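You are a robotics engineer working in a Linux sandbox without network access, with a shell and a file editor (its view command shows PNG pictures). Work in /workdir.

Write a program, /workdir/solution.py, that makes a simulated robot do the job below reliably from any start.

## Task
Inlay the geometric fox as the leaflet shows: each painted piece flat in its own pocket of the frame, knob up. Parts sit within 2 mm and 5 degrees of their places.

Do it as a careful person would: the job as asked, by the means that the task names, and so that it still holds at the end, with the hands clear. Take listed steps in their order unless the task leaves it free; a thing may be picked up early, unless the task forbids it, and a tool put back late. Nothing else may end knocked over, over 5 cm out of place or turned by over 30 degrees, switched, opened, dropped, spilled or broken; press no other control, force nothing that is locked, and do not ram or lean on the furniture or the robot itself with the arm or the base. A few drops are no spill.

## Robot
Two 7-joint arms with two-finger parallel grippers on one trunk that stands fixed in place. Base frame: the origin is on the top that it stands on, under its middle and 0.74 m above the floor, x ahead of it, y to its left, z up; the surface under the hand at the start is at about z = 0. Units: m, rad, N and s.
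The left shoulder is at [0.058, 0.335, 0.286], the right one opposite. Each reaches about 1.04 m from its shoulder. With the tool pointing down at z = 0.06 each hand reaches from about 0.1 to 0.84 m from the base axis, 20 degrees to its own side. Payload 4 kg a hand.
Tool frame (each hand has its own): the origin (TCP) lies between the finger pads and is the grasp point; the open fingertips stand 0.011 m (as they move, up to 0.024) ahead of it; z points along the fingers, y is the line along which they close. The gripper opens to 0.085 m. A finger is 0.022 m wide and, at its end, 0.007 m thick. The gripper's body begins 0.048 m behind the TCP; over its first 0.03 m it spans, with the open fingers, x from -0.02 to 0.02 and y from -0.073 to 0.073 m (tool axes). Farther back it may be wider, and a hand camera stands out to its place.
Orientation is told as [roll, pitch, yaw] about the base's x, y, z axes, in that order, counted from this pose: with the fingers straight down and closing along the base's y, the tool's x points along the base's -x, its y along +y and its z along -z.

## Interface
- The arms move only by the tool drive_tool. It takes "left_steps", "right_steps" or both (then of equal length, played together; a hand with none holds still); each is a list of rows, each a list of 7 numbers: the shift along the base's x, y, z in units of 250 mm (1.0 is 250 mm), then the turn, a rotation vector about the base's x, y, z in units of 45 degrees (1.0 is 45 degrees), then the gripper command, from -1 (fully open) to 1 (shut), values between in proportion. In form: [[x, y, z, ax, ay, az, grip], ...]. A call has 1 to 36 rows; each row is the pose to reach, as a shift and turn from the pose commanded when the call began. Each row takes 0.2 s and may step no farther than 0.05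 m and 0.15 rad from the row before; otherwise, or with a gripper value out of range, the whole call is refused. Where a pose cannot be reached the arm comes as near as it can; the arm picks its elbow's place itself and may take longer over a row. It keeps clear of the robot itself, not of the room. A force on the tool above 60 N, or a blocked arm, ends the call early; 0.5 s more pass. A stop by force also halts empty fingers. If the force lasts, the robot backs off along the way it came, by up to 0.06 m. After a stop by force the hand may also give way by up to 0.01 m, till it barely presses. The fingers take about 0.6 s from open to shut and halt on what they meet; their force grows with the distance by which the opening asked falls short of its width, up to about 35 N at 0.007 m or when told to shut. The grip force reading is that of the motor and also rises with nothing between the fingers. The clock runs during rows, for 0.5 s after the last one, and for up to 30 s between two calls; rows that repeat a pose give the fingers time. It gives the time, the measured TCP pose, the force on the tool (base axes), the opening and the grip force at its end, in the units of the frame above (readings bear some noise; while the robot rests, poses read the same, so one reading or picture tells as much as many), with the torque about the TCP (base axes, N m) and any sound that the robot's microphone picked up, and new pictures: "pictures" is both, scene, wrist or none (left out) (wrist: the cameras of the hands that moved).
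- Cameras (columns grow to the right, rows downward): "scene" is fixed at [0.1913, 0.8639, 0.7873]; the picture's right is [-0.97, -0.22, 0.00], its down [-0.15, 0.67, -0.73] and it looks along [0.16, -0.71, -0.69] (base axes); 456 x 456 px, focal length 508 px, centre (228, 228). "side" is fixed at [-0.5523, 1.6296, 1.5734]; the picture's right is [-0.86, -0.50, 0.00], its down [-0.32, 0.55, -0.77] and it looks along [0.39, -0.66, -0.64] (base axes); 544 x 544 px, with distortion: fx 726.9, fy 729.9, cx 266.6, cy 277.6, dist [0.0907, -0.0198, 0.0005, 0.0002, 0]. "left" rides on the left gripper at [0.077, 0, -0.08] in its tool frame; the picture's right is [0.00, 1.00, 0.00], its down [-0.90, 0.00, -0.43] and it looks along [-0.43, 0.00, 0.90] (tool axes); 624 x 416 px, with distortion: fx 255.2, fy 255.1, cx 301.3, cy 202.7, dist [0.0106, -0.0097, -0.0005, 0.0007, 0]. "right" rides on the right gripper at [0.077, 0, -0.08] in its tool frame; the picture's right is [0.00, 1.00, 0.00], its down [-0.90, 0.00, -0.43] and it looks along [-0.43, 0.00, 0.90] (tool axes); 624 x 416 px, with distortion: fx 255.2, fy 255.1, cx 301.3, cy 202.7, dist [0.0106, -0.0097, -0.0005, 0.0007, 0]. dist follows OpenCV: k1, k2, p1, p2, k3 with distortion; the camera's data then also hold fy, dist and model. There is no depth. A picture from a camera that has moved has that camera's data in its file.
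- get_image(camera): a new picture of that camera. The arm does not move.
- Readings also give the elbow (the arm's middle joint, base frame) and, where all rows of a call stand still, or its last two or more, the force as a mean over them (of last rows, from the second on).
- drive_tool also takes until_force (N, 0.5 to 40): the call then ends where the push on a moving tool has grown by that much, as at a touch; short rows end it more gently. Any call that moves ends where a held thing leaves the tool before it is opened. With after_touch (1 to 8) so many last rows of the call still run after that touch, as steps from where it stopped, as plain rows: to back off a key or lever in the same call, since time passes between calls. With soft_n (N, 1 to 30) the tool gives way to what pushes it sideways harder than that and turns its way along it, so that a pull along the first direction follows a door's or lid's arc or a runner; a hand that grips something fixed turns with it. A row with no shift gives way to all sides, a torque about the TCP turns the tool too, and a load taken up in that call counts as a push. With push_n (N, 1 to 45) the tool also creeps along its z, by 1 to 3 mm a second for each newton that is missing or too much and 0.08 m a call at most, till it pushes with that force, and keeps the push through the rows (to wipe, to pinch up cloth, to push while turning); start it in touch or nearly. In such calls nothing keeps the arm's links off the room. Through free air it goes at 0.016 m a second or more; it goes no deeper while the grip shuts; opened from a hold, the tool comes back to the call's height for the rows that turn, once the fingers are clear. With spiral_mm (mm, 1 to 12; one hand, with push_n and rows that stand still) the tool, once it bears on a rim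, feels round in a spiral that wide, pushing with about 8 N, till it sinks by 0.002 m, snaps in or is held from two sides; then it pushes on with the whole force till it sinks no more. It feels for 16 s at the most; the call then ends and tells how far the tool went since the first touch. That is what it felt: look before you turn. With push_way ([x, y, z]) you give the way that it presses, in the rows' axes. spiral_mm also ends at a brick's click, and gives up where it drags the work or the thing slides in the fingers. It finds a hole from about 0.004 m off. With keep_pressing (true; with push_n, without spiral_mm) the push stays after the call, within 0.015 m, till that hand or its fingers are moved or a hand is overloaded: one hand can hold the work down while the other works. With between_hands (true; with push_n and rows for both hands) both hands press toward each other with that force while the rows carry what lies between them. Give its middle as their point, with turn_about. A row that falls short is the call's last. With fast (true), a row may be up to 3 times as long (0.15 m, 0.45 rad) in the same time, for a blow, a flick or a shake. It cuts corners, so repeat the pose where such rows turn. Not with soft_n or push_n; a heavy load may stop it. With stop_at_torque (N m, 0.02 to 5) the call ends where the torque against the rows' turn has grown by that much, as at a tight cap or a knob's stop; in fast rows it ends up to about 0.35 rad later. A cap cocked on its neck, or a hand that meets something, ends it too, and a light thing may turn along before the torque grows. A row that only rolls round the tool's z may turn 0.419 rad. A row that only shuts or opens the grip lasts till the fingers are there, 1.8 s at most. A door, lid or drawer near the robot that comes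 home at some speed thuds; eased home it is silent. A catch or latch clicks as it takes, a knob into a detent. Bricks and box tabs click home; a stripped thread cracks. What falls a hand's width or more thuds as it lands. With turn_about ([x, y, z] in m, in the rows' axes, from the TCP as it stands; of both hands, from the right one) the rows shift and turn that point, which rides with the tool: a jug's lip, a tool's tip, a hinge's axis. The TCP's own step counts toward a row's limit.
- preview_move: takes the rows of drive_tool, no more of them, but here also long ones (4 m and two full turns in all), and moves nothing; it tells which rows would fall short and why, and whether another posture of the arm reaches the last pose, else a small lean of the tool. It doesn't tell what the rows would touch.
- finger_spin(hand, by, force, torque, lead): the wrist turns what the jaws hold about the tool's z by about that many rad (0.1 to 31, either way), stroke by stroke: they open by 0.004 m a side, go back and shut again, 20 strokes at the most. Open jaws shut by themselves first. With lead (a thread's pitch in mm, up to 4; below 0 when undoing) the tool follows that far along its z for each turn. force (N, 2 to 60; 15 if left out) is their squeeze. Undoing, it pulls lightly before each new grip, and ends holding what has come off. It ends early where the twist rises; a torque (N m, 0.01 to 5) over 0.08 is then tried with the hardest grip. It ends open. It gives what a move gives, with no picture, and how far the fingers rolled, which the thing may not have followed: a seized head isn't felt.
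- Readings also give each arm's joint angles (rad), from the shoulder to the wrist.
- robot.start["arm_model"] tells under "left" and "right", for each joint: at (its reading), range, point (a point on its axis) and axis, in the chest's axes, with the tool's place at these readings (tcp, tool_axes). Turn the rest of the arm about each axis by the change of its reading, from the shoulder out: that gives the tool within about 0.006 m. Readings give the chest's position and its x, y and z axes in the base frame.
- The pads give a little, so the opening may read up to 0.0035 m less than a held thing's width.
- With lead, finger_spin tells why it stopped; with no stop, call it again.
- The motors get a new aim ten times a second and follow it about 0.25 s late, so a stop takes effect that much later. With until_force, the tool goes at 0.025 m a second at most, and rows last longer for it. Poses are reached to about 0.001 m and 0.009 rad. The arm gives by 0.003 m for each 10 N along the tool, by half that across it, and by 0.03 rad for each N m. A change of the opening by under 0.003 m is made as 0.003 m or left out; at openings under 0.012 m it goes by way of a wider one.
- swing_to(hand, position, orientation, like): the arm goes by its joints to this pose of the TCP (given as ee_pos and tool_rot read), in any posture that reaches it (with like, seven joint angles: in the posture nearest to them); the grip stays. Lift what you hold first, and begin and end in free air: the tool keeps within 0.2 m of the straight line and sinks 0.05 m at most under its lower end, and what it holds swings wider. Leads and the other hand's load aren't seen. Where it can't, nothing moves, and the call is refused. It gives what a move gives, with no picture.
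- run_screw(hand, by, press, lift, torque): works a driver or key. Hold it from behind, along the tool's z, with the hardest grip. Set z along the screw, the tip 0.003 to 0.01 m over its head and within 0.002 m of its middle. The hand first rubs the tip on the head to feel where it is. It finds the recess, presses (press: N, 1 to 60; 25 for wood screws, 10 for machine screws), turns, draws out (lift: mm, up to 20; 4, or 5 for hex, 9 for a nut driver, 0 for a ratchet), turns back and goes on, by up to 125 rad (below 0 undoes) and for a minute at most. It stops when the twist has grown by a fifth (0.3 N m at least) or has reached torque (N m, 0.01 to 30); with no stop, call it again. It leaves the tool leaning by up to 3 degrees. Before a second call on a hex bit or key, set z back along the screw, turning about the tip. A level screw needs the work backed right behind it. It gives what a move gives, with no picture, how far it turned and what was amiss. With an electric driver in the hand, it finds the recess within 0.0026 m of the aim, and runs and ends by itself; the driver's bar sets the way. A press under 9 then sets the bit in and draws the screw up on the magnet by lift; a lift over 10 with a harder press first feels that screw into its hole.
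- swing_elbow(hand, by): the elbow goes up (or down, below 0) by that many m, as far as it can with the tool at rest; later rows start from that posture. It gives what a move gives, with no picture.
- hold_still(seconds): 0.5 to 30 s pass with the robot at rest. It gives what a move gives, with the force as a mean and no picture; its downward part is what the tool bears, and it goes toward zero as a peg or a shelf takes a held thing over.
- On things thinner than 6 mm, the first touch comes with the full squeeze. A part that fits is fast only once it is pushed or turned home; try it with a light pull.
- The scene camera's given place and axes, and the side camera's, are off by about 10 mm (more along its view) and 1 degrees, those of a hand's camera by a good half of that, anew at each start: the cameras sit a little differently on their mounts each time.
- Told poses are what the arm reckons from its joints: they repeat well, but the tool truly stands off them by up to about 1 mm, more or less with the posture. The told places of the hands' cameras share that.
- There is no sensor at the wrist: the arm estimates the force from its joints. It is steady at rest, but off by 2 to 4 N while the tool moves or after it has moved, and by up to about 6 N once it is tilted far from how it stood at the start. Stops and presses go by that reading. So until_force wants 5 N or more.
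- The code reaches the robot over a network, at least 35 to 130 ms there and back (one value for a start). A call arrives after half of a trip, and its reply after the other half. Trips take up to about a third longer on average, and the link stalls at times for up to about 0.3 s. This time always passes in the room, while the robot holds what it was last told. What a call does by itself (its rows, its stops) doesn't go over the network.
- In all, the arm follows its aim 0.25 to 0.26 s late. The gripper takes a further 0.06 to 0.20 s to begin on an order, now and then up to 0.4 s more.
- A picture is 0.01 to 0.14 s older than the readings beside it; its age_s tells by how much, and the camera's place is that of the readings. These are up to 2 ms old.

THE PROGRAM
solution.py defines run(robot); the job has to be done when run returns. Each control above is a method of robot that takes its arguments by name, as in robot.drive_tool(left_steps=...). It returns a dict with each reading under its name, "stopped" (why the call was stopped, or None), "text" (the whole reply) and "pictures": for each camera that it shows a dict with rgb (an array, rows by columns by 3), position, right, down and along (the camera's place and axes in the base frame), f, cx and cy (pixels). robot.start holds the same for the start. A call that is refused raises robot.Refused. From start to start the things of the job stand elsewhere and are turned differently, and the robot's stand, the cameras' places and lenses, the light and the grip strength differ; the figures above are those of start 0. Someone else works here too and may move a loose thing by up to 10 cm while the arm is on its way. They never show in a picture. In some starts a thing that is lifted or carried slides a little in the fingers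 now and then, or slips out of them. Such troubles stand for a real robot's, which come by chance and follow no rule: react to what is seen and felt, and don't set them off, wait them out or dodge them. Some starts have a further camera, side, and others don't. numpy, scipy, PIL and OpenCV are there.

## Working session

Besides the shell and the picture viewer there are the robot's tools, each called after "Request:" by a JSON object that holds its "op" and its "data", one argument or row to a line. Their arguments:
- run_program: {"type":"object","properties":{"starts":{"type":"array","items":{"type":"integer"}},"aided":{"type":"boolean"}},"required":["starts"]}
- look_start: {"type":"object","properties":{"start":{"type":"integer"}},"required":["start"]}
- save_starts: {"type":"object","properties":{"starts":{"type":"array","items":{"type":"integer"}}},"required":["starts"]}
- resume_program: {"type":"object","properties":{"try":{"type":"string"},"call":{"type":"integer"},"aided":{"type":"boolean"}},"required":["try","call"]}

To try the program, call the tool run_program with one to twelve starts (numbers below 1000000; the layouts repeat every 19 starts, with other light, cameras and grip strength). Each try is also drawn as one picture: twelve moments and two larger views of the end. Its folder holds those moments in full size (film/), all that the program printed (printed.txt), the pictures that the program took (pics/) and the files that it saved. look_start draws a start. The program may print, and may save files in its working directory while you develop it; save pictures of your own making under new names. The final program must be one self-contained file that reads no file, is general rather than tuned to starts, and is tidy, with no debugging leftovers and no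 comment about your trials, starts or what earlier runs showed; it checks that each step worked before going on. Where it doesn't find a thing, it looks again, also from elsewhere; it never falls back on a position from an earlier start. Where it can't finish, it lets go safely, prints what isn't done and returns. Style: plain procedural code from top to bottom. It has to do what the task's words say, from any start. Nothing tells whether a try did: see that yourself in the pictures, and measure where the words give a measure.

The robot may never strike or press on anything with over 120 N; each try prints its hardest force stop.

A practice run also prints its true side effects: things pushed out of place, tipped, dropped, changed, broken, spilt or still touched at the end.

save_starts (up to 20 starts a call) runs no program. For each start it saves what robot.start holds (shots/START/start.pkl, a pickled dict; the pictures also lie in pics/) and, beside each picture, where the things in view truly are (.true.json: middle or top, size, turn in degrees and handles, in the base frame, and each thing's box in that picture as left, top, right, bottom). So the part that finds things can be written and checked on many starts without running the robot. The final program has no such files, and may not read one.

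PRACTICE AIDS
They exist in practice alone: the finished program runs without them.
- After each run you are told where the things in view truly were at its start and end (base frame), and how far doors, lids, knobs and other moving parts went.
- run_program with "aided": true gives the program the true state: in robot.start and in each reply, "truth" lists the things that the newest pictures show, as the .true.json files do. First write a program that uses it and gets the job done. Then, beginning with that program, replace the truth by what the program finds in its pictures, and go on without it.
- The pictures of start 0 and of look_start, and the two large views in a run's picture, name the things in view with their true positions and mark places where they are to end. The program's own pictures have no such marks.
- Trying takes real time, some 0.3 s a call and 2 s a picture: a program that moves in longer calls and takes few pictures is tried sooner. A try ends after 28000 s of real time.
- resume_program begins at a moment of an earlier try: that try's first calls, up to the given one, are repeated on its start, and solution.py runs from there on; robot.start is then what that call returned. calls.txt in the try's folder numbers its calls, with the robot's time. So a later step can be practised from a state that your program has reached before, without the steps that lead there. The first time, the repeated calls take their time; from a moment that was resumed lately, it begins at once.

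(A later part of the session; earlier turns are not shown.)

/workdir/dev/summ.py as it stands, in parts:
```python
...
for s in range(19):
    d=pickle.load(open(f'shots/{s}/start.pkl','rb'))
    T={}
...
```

View /workdir/v/right0.png

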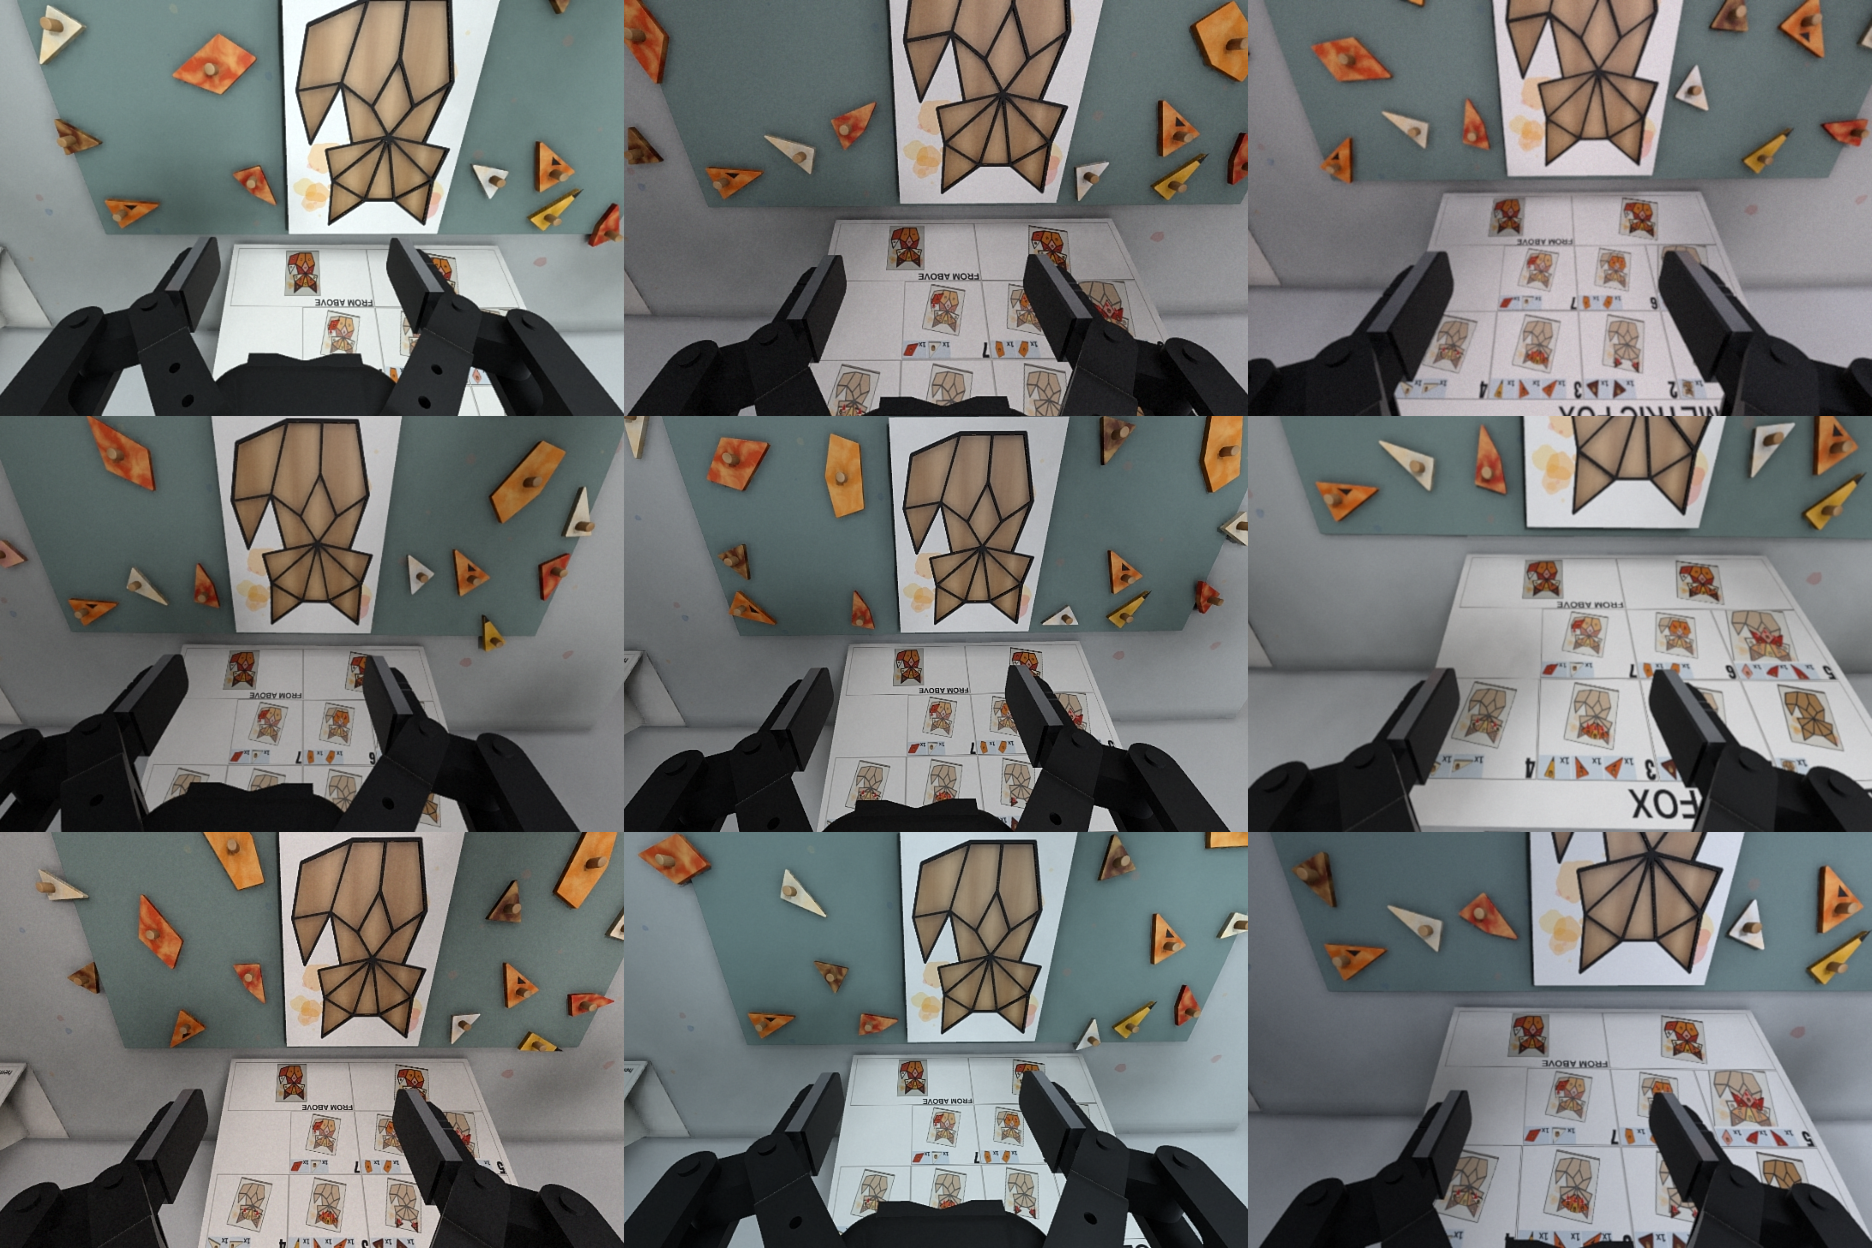

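View /workdir/v/scenes12.png

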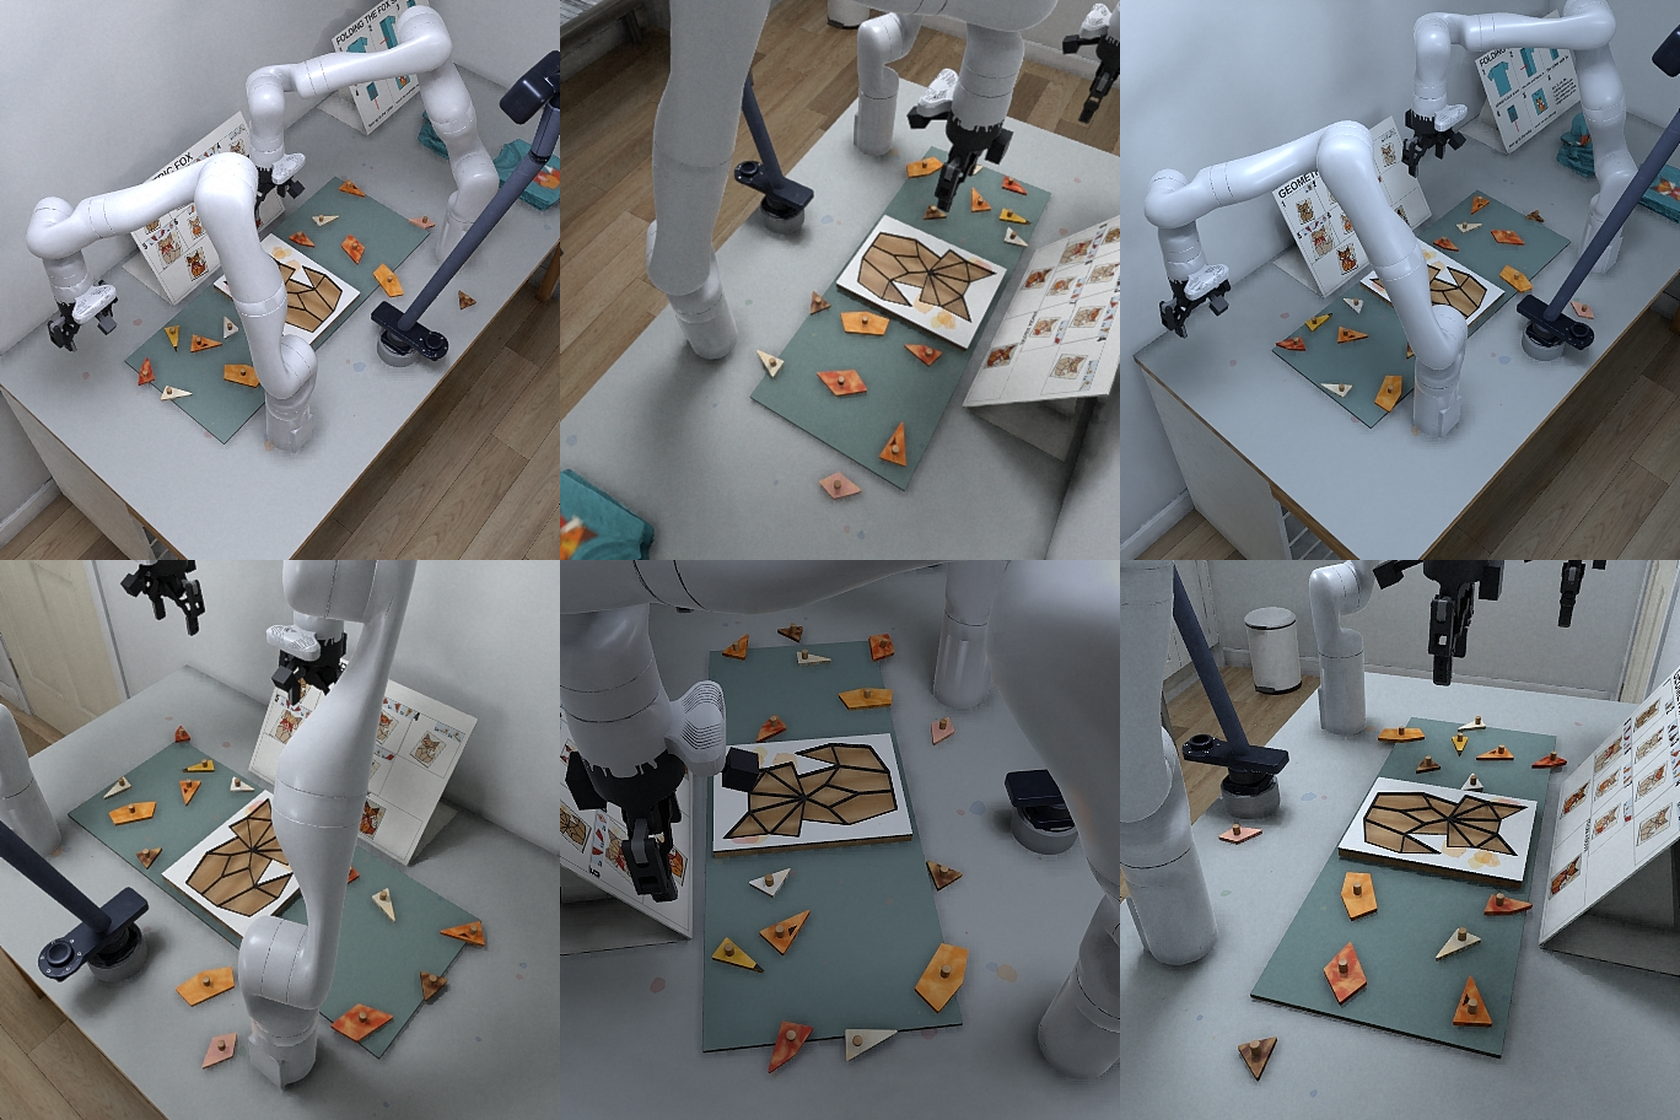

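```bash
cd /workdir; cat > dev/hl.py <<'E'
import numpy as np, pickle, json
from scipy.spatial.transform import Rotation as Rot
R0=np.diag([-1.,1,-1])
def rpy(r,p,y): return Rot.from_euler('xyz',[r,p,y]).as_matrix()@R0
class H:
    def __init__(s,robot):
        s.r=robot; s.last=robot.start; s.n=0
        s.p={h:np.array(robot.start[h+'_ee_pos']) for h in('left','right')}
        s.R={h:rpy(*robot.start[h+'_tool_rot']) for h in('left','right')}
        s.g={'left':-1.,'right':-1.}
    def rows(s,h,p,R,g=None,step=0.045,ang=0.14,hold=1):
        g=s.g[h] if g is None else g
        d=np.array(p)-s.p[h]; w=Rot.from_matrix(R@s.R[h].T).as_rotvec()
        n=int(max(1,np.ceil(np.linalg.norm(d)/step),np.ceil(np.linalg.norm(w)/ang)))
        return [list(d*min(i,n)/n/.25)+list(w*min(i,n)/n/(np.pi/4))+[g] for i in range(1,n+1+hold)]
    def go(s,h,p,R=None,g=None,step=0.045,hold=1,**kw):
        R=s.R[h] if R is None else R
        rows=s.rows(h,p,R,g,step,hold=hold)
        o=s.r.drive_tool(**{h+'_steps':rows},**kw)
        s.p[h]=np.array(p,float); s.R[h]=R; s.g[h]=rows[-1][6]; s.last=o
        if o['stopped']:
            print('STOP',o['stopped']); s.p[h]=np.array(o[h+'_ee_pos']); s.R[h]=rpy(*o[h+'_tool_rot'])
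        return o
    def snap(s,h,name):
        o=s.r.get_image(camera=h)
        d={k:v for k,v in o.items()}
        d['_last']={k:v for k,v in s.last.items() if k!='pictures'}
        pickle.dump(d,open(f'{name}.pkl','wb'))
        return o
E
cat > solution.py <<'E'
import sys; sys.path.insert(0,'/workdir/dev')
import numpy as np, os
from hl import *
def run(robot):
    print(os.getcwd(), [x for x in dir(robot) if not x.startswith('_')])
    for t in robot.start['truth']: print(t)
    s=H(robot); h='right'
    o=s.go(h,[0.45,0,0.30],rpy(0,-0.8,0),g=1)
    print(o['text'])
    o=s.snap(h,'leaf0'); print(o['text']); print(list(o))
    for i,(y,x,z) in enumerate([(0.1,0.56,0.24),(-0.1,0.56,0.24),(-0.1,0.53,0.17),(0.1,0.53,0.17)]):
        s.go(h,[x,y,z],rpy(0,-0.9,0)); s.snap(h,f'leaf{i+1}')
    s.go(h,[0.42,0,0.2],rpy(0,0,0),g=-1)
    s.go(h,[0.39,0,0.13],rpy(0,-0.1,0)); s.snap(h,'f0')
    s.go(h,[0.35,0,0.13],rpy(0,0.44,0),g=-1); s.snap(h,'f1')
    s.go(h,[0.35,0,0.13],rpy(0,0,0),g=0.5)
    s.go(h,[0.35,0,0.06],rpy(0,0,0)); s.snap(h,'f2')
    s.go(h,[0.45,0,0.06],rpy(0,0,0)); s.snap(h,'f3')
    o=s.go(h,[0.40,0,0.2],rpy(0,0,0))
    print(o['text'])
    print(robot.preview_move(right_steps=[[-1.7,-0.9,-0.7,0,0,0,0]])['text'])
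E
```

```text
(no output)
```

Request:
{"op": "run_program", "data": {
  "starts": [3],
  "aided": true
}}

```text
start 3: the program ran to its end; ended at 20 s after 22 calls; force stops 0; side effects: none; picture: runs/003_start3/film.png
truly, at the start (base frame, m): fox frame middle [0.353, 0.0, 0.018], turned -90.0 degrees; left ear piece middle [0.093, -0.194, 0.012], turned 88.0 degrees; right ear piece middle [0.181, 0.216, 0.017], turned -6.0 degrees; forehead piece middle [0.502, 0.31, 0.02], turned -57.0 degrees; left eye piece middle [0.401, 0.249, 0.02], turned -82.0 degrees; right eye piece middle [0.462, -0.341, 0.02], turned -136.0 degrees; left cheek piece middle [0.427, -0.239, 0.02], turned 75.0 degrees; right cheek piece middle [0.32, 0.381, 0.02], turned -10.0 degrees; chest piece middle [0.38, -0.455, 0.012], turned -18.0 degrees; left shoulder piece middle [0.406, 0.377, 0.02], turned 130.0 degrees; right shoulder piece middle [0.43, -0.148, 0.02], turned -118.0 degrees; left leg piece middle [0.168, -0.363, 0.017], turned -156.0 degrees; right leg piece middle [0.285, 0.28, 0.02], turned -108.0 degrees; tail piece middle [0.256, -0.229, 0.02], turned -13.0 degrees; tail tip piece middle [0.402, 0.164, 0.02], turned 133.0 degrees; inlay drawing board middle [0.353, 0.0, 0.004], turned -90.0 degrees
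truly, at the end (base frame, m): fox frame middle [0.353, 0.0, 0.018], turned -90.0 degrees; left ear piece middle [0.093, -0.194, 0.012], turned 88.0 degrees; right ear piece middle [0.181, 0.216, 0.017], turned -6.0 degrees; forehead piece middle [0.502, 0.31, 0.02], turned -57.0 degrees; left eye piece middle [0.401, 0.249, 0.02], turned -82.0 degrees; right eye piece middle [0.462, -0.341, 0.02], turned -136.0 degrees; left cheek piece middle [0.427, -0.239, 0.02], turned 75.0 degrees; right cheek piece middle [0.32, 0.381, 0.02], turned -10.0 degrees; chest piece middle [0.38, -0.455, 0.012], turned -18.0 degrees; left shoulder piece middle [0.406, 0.377, 0.02], turned 130.0 degrees; right shoulder piece middle [0.43, -0.148, 0.02], turned -118.0 degrees; left leg piece middle [0.168, -0.363, 0.017], turned -156.0 degrees; right leg piece middle [0.285, 0.28, 0.02], turned -108.0 degrees; tail piece middle [0.256, -0.229, 0.02], turned -13.0 degrees; tail tip piece middle [0.402, 0.164, 0.02], turned 133.0 degrees; inlay drawing board middle [0.353, 0.0, 0.004], turned -90.0 degrees
centre': [0.168, -0.363, 0.017], 'size': [0.057, 0.096, 0.024], 'yaw': -156.0, 'tilt': 7, 'foot_top_z': [0.0, 0.034]}
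{'name': 'right leg piece', 'centre': [0.285, 0.28, 0.02], 'size': [0.057, 0.096, 0.024], 'yaw': -108.0, 'tilt': 0, 'foot_top_z': [0.008, 0.032]}
{'name': 'tail piece', 'centre': [0.256, -0.229, 0.02], 'size': [0.065, 0.077, 0.024], 'yaw': -13.0, 'tilt': 0, 'foot_top_z': [0.008, 0.032]}
{'name': 'tail tip piece', 'centre': [0.402, 0.164, 0.02], 'size': [0.042, 0.056, 0.024], 'yaw': 133.0, 'tilt': 0, 'foot_top_z': [0.008, 0.032]}
{'name': 'inlay drawing board', 'centre': [0.353, 0.0, 0.004], 'size': [0.79, 0.32, 0.008], 'yaw': -90.0, 'tilt': 0, 'foot_top_z': [0.0, 0.008]}
clock: 2.0
left_ee_pos: [0.502, 0.4959, 0.3016]
left_tool_rot: [0.0, 0.0, 0.0]
left_force: [-0.4, 0.0, -0.4]
left_torque: [-0.07, 0.0, 0.02]
left_width: 0.0851
left_gripper_force: 0.1
left_joint angles: [0.173, 0.48, 0.866, 1.393, -0.363, 1.431, -2.457]
left_elbow: [0.2569, 0.3033, 0.657]
right_ee_pos: [0.4497, -0.0004, 0.3]
right_tool_rot: [0.005, -0.799, -0.007]
right_force: [-0.6, -1.3, 0.8]
right_torque: [-0.16, -0.05, 0.1]
right_width: 0.0
right_gripper_force: 27.3
right_joint angles: [1.312, 0.264, 0.269, 1.909, 0.946, 0.785, 1.438]
right_elbow: [0.094, -0.224, 0.692]
right joints allow a turn about the tool's z of: [5.76, -1.571]
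chest position: [-0.0001, 0.0001, 0.286]
chest axes: [[1.0, 0.0, 0.0], [0.0, 1.0, 0.0], [0.0, 0.0, 1.0]]
taken
['stopped', 'text', 'taken', 'truth', 'pictures']
clock: 19.8
left_ee_pos: [0.502, 0.4959, 0.3017]
left_tool_rot: [0.0, 0.0, 0.0]
left_force: [-0.8, 0.7, -0.6]
left_torque: [-0.12, -0.06, -0.03]
left_width: 0.0851
left_gripper_force: 0.0
left_joint angles: [0.173, 0.48, 0.866, 1.393, -0.363, 1.431, -2.457]
left_elbow: [0.2569, 0.3033, 0.657]
right_ee_pos: [0.3997, -0.0003, 0.2008]
right_tool_rot: [0.002, -0.002, 0.0]
right_force: [1.3, 0.5, 0.6]
right_torque: [-0.24, 0.17, -0.06]
right_width: 0.0211
right_gripper_force: 0.0
right_joint angles: [0.356, 0.574, -0.656, 1.56, 0.375, 1.133, 2.047]
right_elbow: [0.274, -0.258, 0.641]
right joints allow a turn about the tool's z of: [6.283, -1.571]
chest position: [-0.0001, 0.0001, 0.286]
chest axes: [[1.0, 0.0, 0.0], [0.0, 1.0, 0.0], [0.0, 0.0, 1.0]]
right hand would fall short: row 1 (row 1: joint 4 at its end (1 is at the shoulder); short by 0.196 m and 0.0 rad; no clear posture reaches the last pose from here; it does with the tool turned by [-0.524, 0.0, 0.0] rad about the base axes)
```

```bash
cd /workdir; ls runs/003_start3 runs/003_start3/pics; head -c 600 runs/003_start3/printed.txt; cat runs/003_start3/calls.txt
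```

```text
runs/003_start3:
calls.txt
f0.pkl
f1.pkl
f2.pkl
f3.pkl
film
film.png
leaf0.pkl
leaf1.pkl
leaf2.pkl
leaf3.pkl
leaf4.pkl
pics
printed.txt
solution.py

runs/003_start3/pics:
000_left.json
000_left.png
000_right.json
000_right.png
000_scene.json
000_scene.png
000_side.json
000_side.png
002_right.json
002_right.png
004_right.json
004_right.png
007_right.json
007_right.png
009_right.json
009_right.png
011_right.json
011_right.png
015_right.json
015_right.png
017_right.json
017_right.png
021_right.json
021_right.png
023_right.json
023_right.png
/workdir/runs/003_start3 ['Refused', 'start']
{'name': 'fox frame', 'centre': [0.353, 0.0, 0.018], 'size': [0.216, 0.292, 0.019], 'yaw': -90.0, 'tilt': 0, 'foot_top_z': [0.008, 0.027]}
{'name': 'left ear piece', 'centre': [0.093, -0.194, 0.012], 'size': [0.041, 0.055, 0.024], 'yaw': 88.0, 'tilt': 0, 'foot_top_z': [0.0, 0.024]}
{'name': 'right ear piece', 'centre': [0.181, 0.216, 0.017], 'size': [0.041, 0.055, 0.024], 'yaw': -6.0, 'tilt': 16, 'foot_top_z': [-0.001, 0.035]}
{'name': 'forehead piece', 'centre': [0.502, 0.31, 0.02], 'size': [0.034, 0.069, 0.024], 'yaw': -57.0, 'tilt': 0, 'foot_top1 2.0 s drive_tool
2 2.1 s get_image
3 3.7 s drive_tool
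4 3.7 s get_image
5 5.6 s drive_tool
6 5.7 s get_image
7 7.0 s drive_tool
8 7.1 s get_image
9 8.9 s drive_tool
10 8.9 s get_image
11 11.1 s drive_tool
12 12.3 s drive_tool
13 12.3 s get_image
14 13.9 s drive_tool
15 14.0 s get_image
16 15.6 s drive_tool
17 16.7 s drive_tool
18 16.8 s get_image
19 18.2 s drive_tool
20 18.2 s get_image
21 19.8 s drive_tool
22 19.9 s preview_move
```

View /workdir/runs/003_start3/film.png

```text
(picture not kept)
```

```bash
cd /workdir; python3 - <<'E'
from PIL import Image
import pickle
L=lambda n: Image.fromarray(pickle.load(open(f'runs/003_start3/{n}.pkl','rb'))['pictures']['right']['rgb'])
M=Image.new('RGB',(2*936,2*624))
for j,n in enumerate(['leaf1','leaf2','leaf4','leaf3']): M.paste(L(n).rotate(180).resize((936,624),Image.LANCZOS),((j%2)*936,(j//2)*624))
M.save('v/a.png')
for j,n in enumerate(['f0','f1','f2','f3']): M.paste(L(n).resize((936,624),Image.LANCZOS),((j%2)*936,(j//2)*624))
M.save('v/b.png')
E
```

```text
(no output)
```

View /workdir/v/a.png

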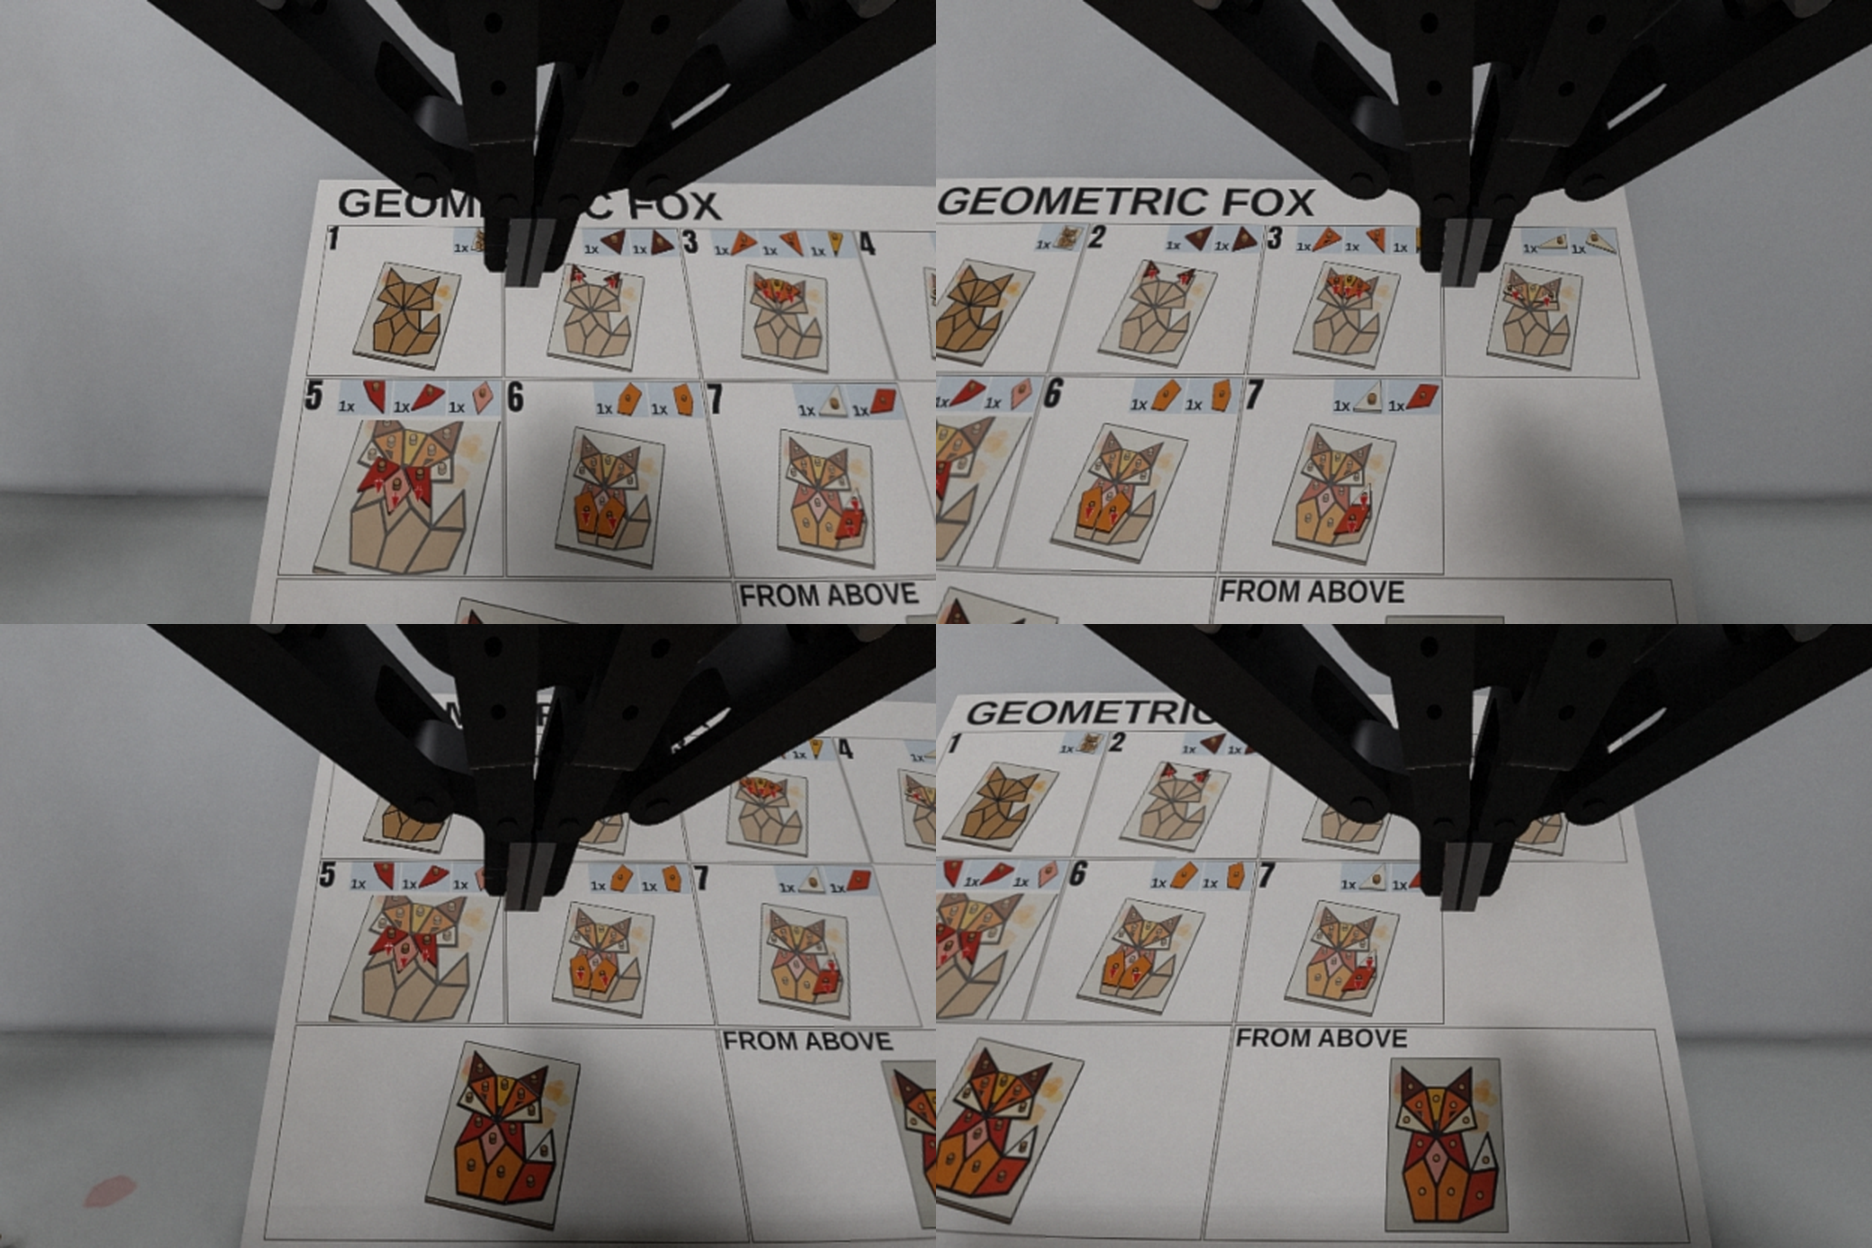

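View /workdir/v/b.png

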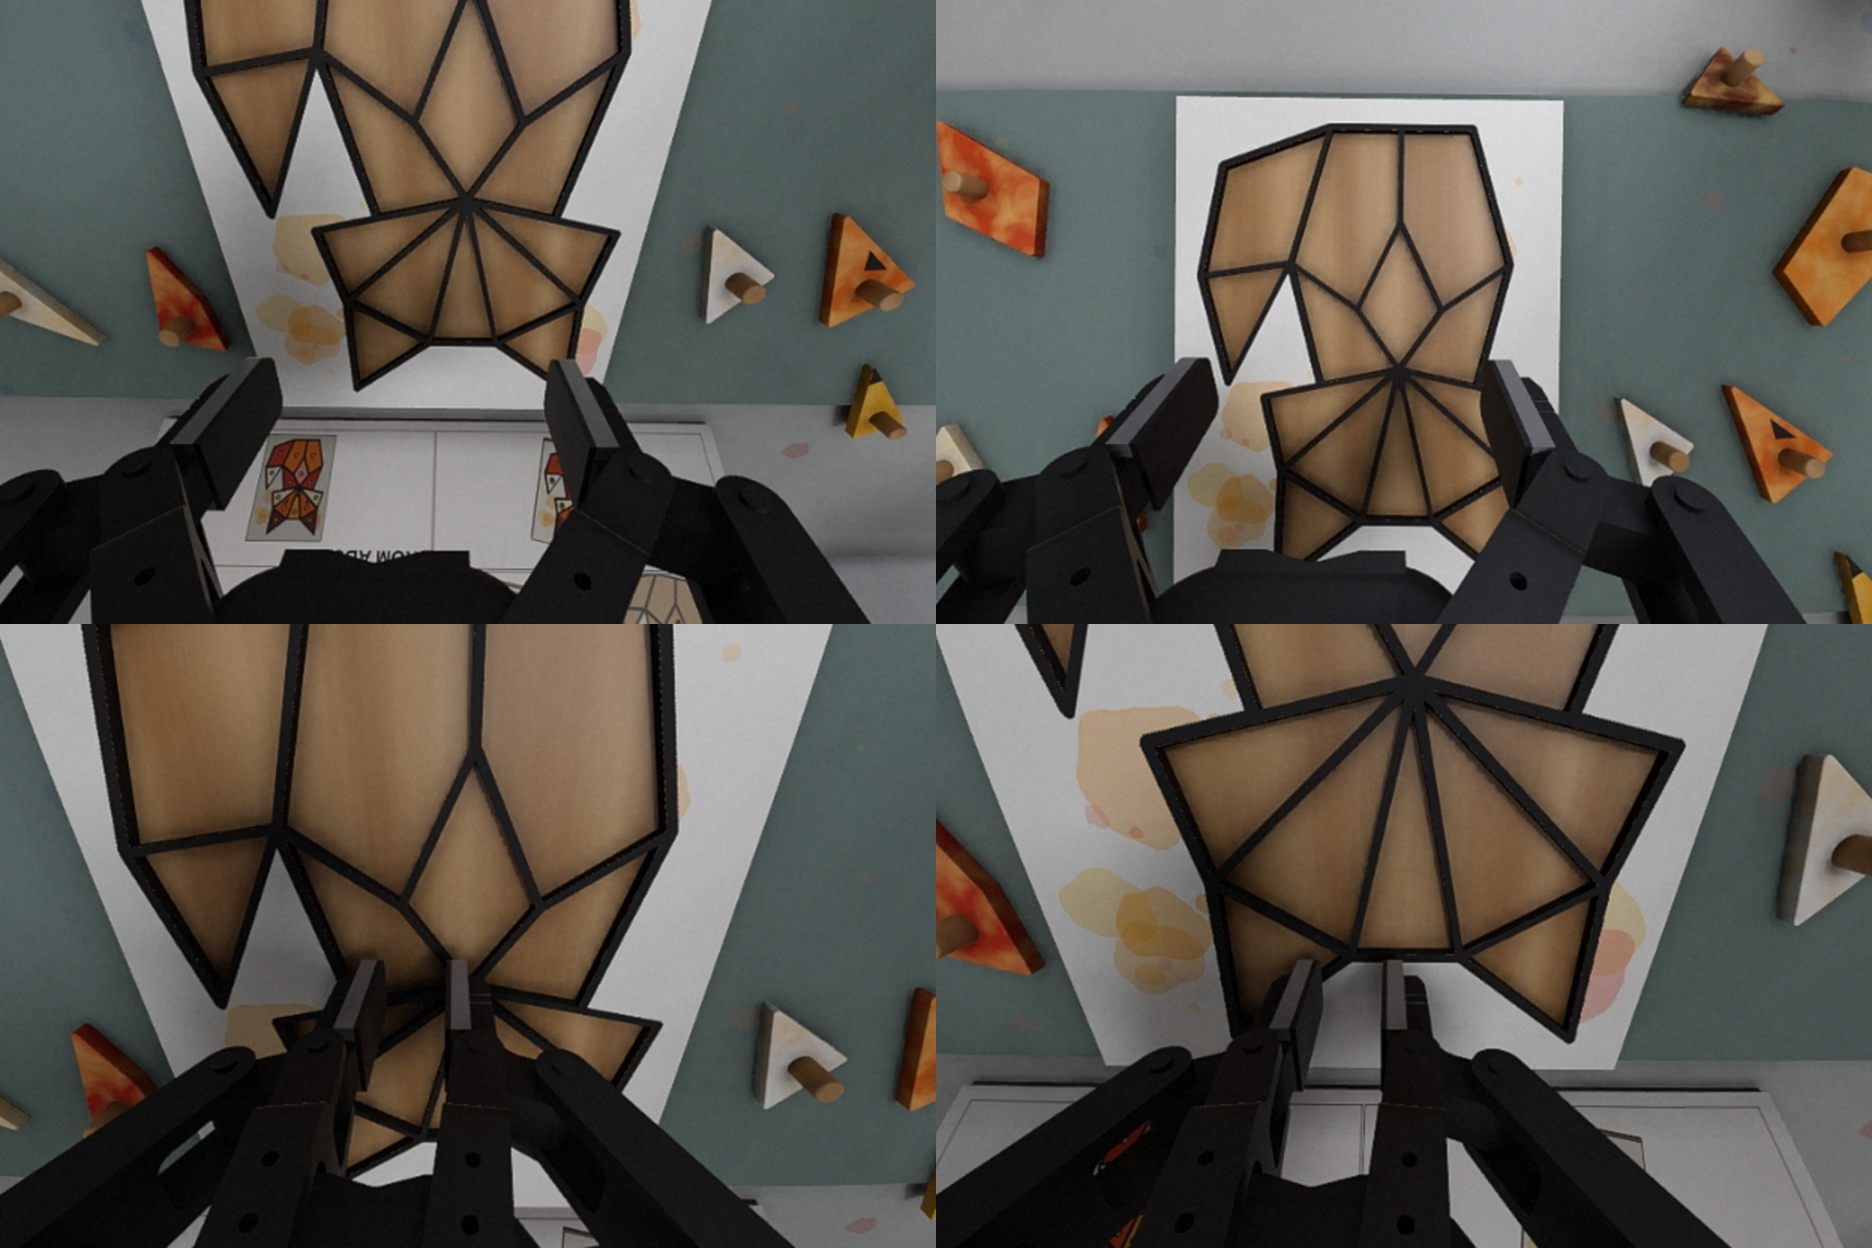

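```bash
cd /workdir; cat > solution.py <<'E'
import sys; sys.path.insert(0,'/workdir/dev')
import numpy as np, os
from hl import *
RC=np.array([[0,-.9026,-.4305],[1,0,0],[0,-.4305,.9026]])
def run(robot):
    T={t['name']:t for t in robot.start['truth']}
    pickle.dump(robot.start,open('start.pkl','wb'))
    s=H(robot); h='right'
    fx,fy=T['fox frame']['centre'][:2]
    k=0
    def view(c,yaw,pitch,dist,name,roll=0):
        R=rpy(roll,pitch,yaw)
        d=R@np.array([-0.58,0,0.81])
        cam=np.array(c)-d*dist
        p=cam-R@np.array([.077,0,-.08])
        o=s.go(h,p,R,hold=2)
        print(name,np.round(p,3),o[h+'_ee_pos'],o[h+'_joint angles'])
        s.snap(h,name)
    s.go(h,[fx,fy,0.25],g=-1)
    for i,(dx,dy,yaw,pitch,dist) in enumerate([(0,0,0,0.3,0.27),(0,0,0.8,0.3,0.27),(0,0,1.5,0.4,0.25),(0.05,0,1.5,0.0,0.2),(-0.05,0,1.5,0.0,0.2),
            (0.06,0,0.7,0.0,0.19),(0.06,0,0,0.1,0.17),(-0.06,0,0,0.1,0.17),(-0.06,-0.04,0,0.3,0.16),(-0.06,0.03,0,0.3,0.16),(0.06,0.03,0,0.3,0.16),(0.06,-0.03,0,0.3,0.16),
            (0,0,-0.8,0.3,0.27),(0,0,-1.5,0.4,0.25),(0.05,0,-1.5,0.0,0.2),(-0.05,0,-1.5,0.0,0.2),(-0.05,0,-2.3,0.0,0.2),(-0.05,0,-3.1,0.0,0.2),(-0.03,0,-3.1,0.2,0.27),(-0.03,0,-1.5,0.2,0.27),(0,0,0,0.0,0.33)]):
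        view([fx+dx,fy+dy,0.027],yaw,pitch,dist,f'F{i:02d}')
    for n,t in T.items():
        if 'piece' not in n or t['tilt']: continue
        c=t['centre']
        if np.hypot(c[0]-.06,c[1]+.33)<0.24 or np.hypot(c[0]-.06,c[1]+.33)>0.66 or c[0]<0.17: continue
        s.go(h,s.p[h]*[1,1,0]+[0,0,0.16],rpy(0,0,0)); s.go(h,[c[0],c[1],0.16])
        for j,(yaw,pitch) in enumerate([(0,0.1),(1.2,0.1),(-1.2,0.1),(-2.4,0.1)]):
            view([c[0],c[1],0.016],yaw,pitch,0.165,f"P_{n.replace(' ','')}_{j}")
E
```

```text
(no output)
```

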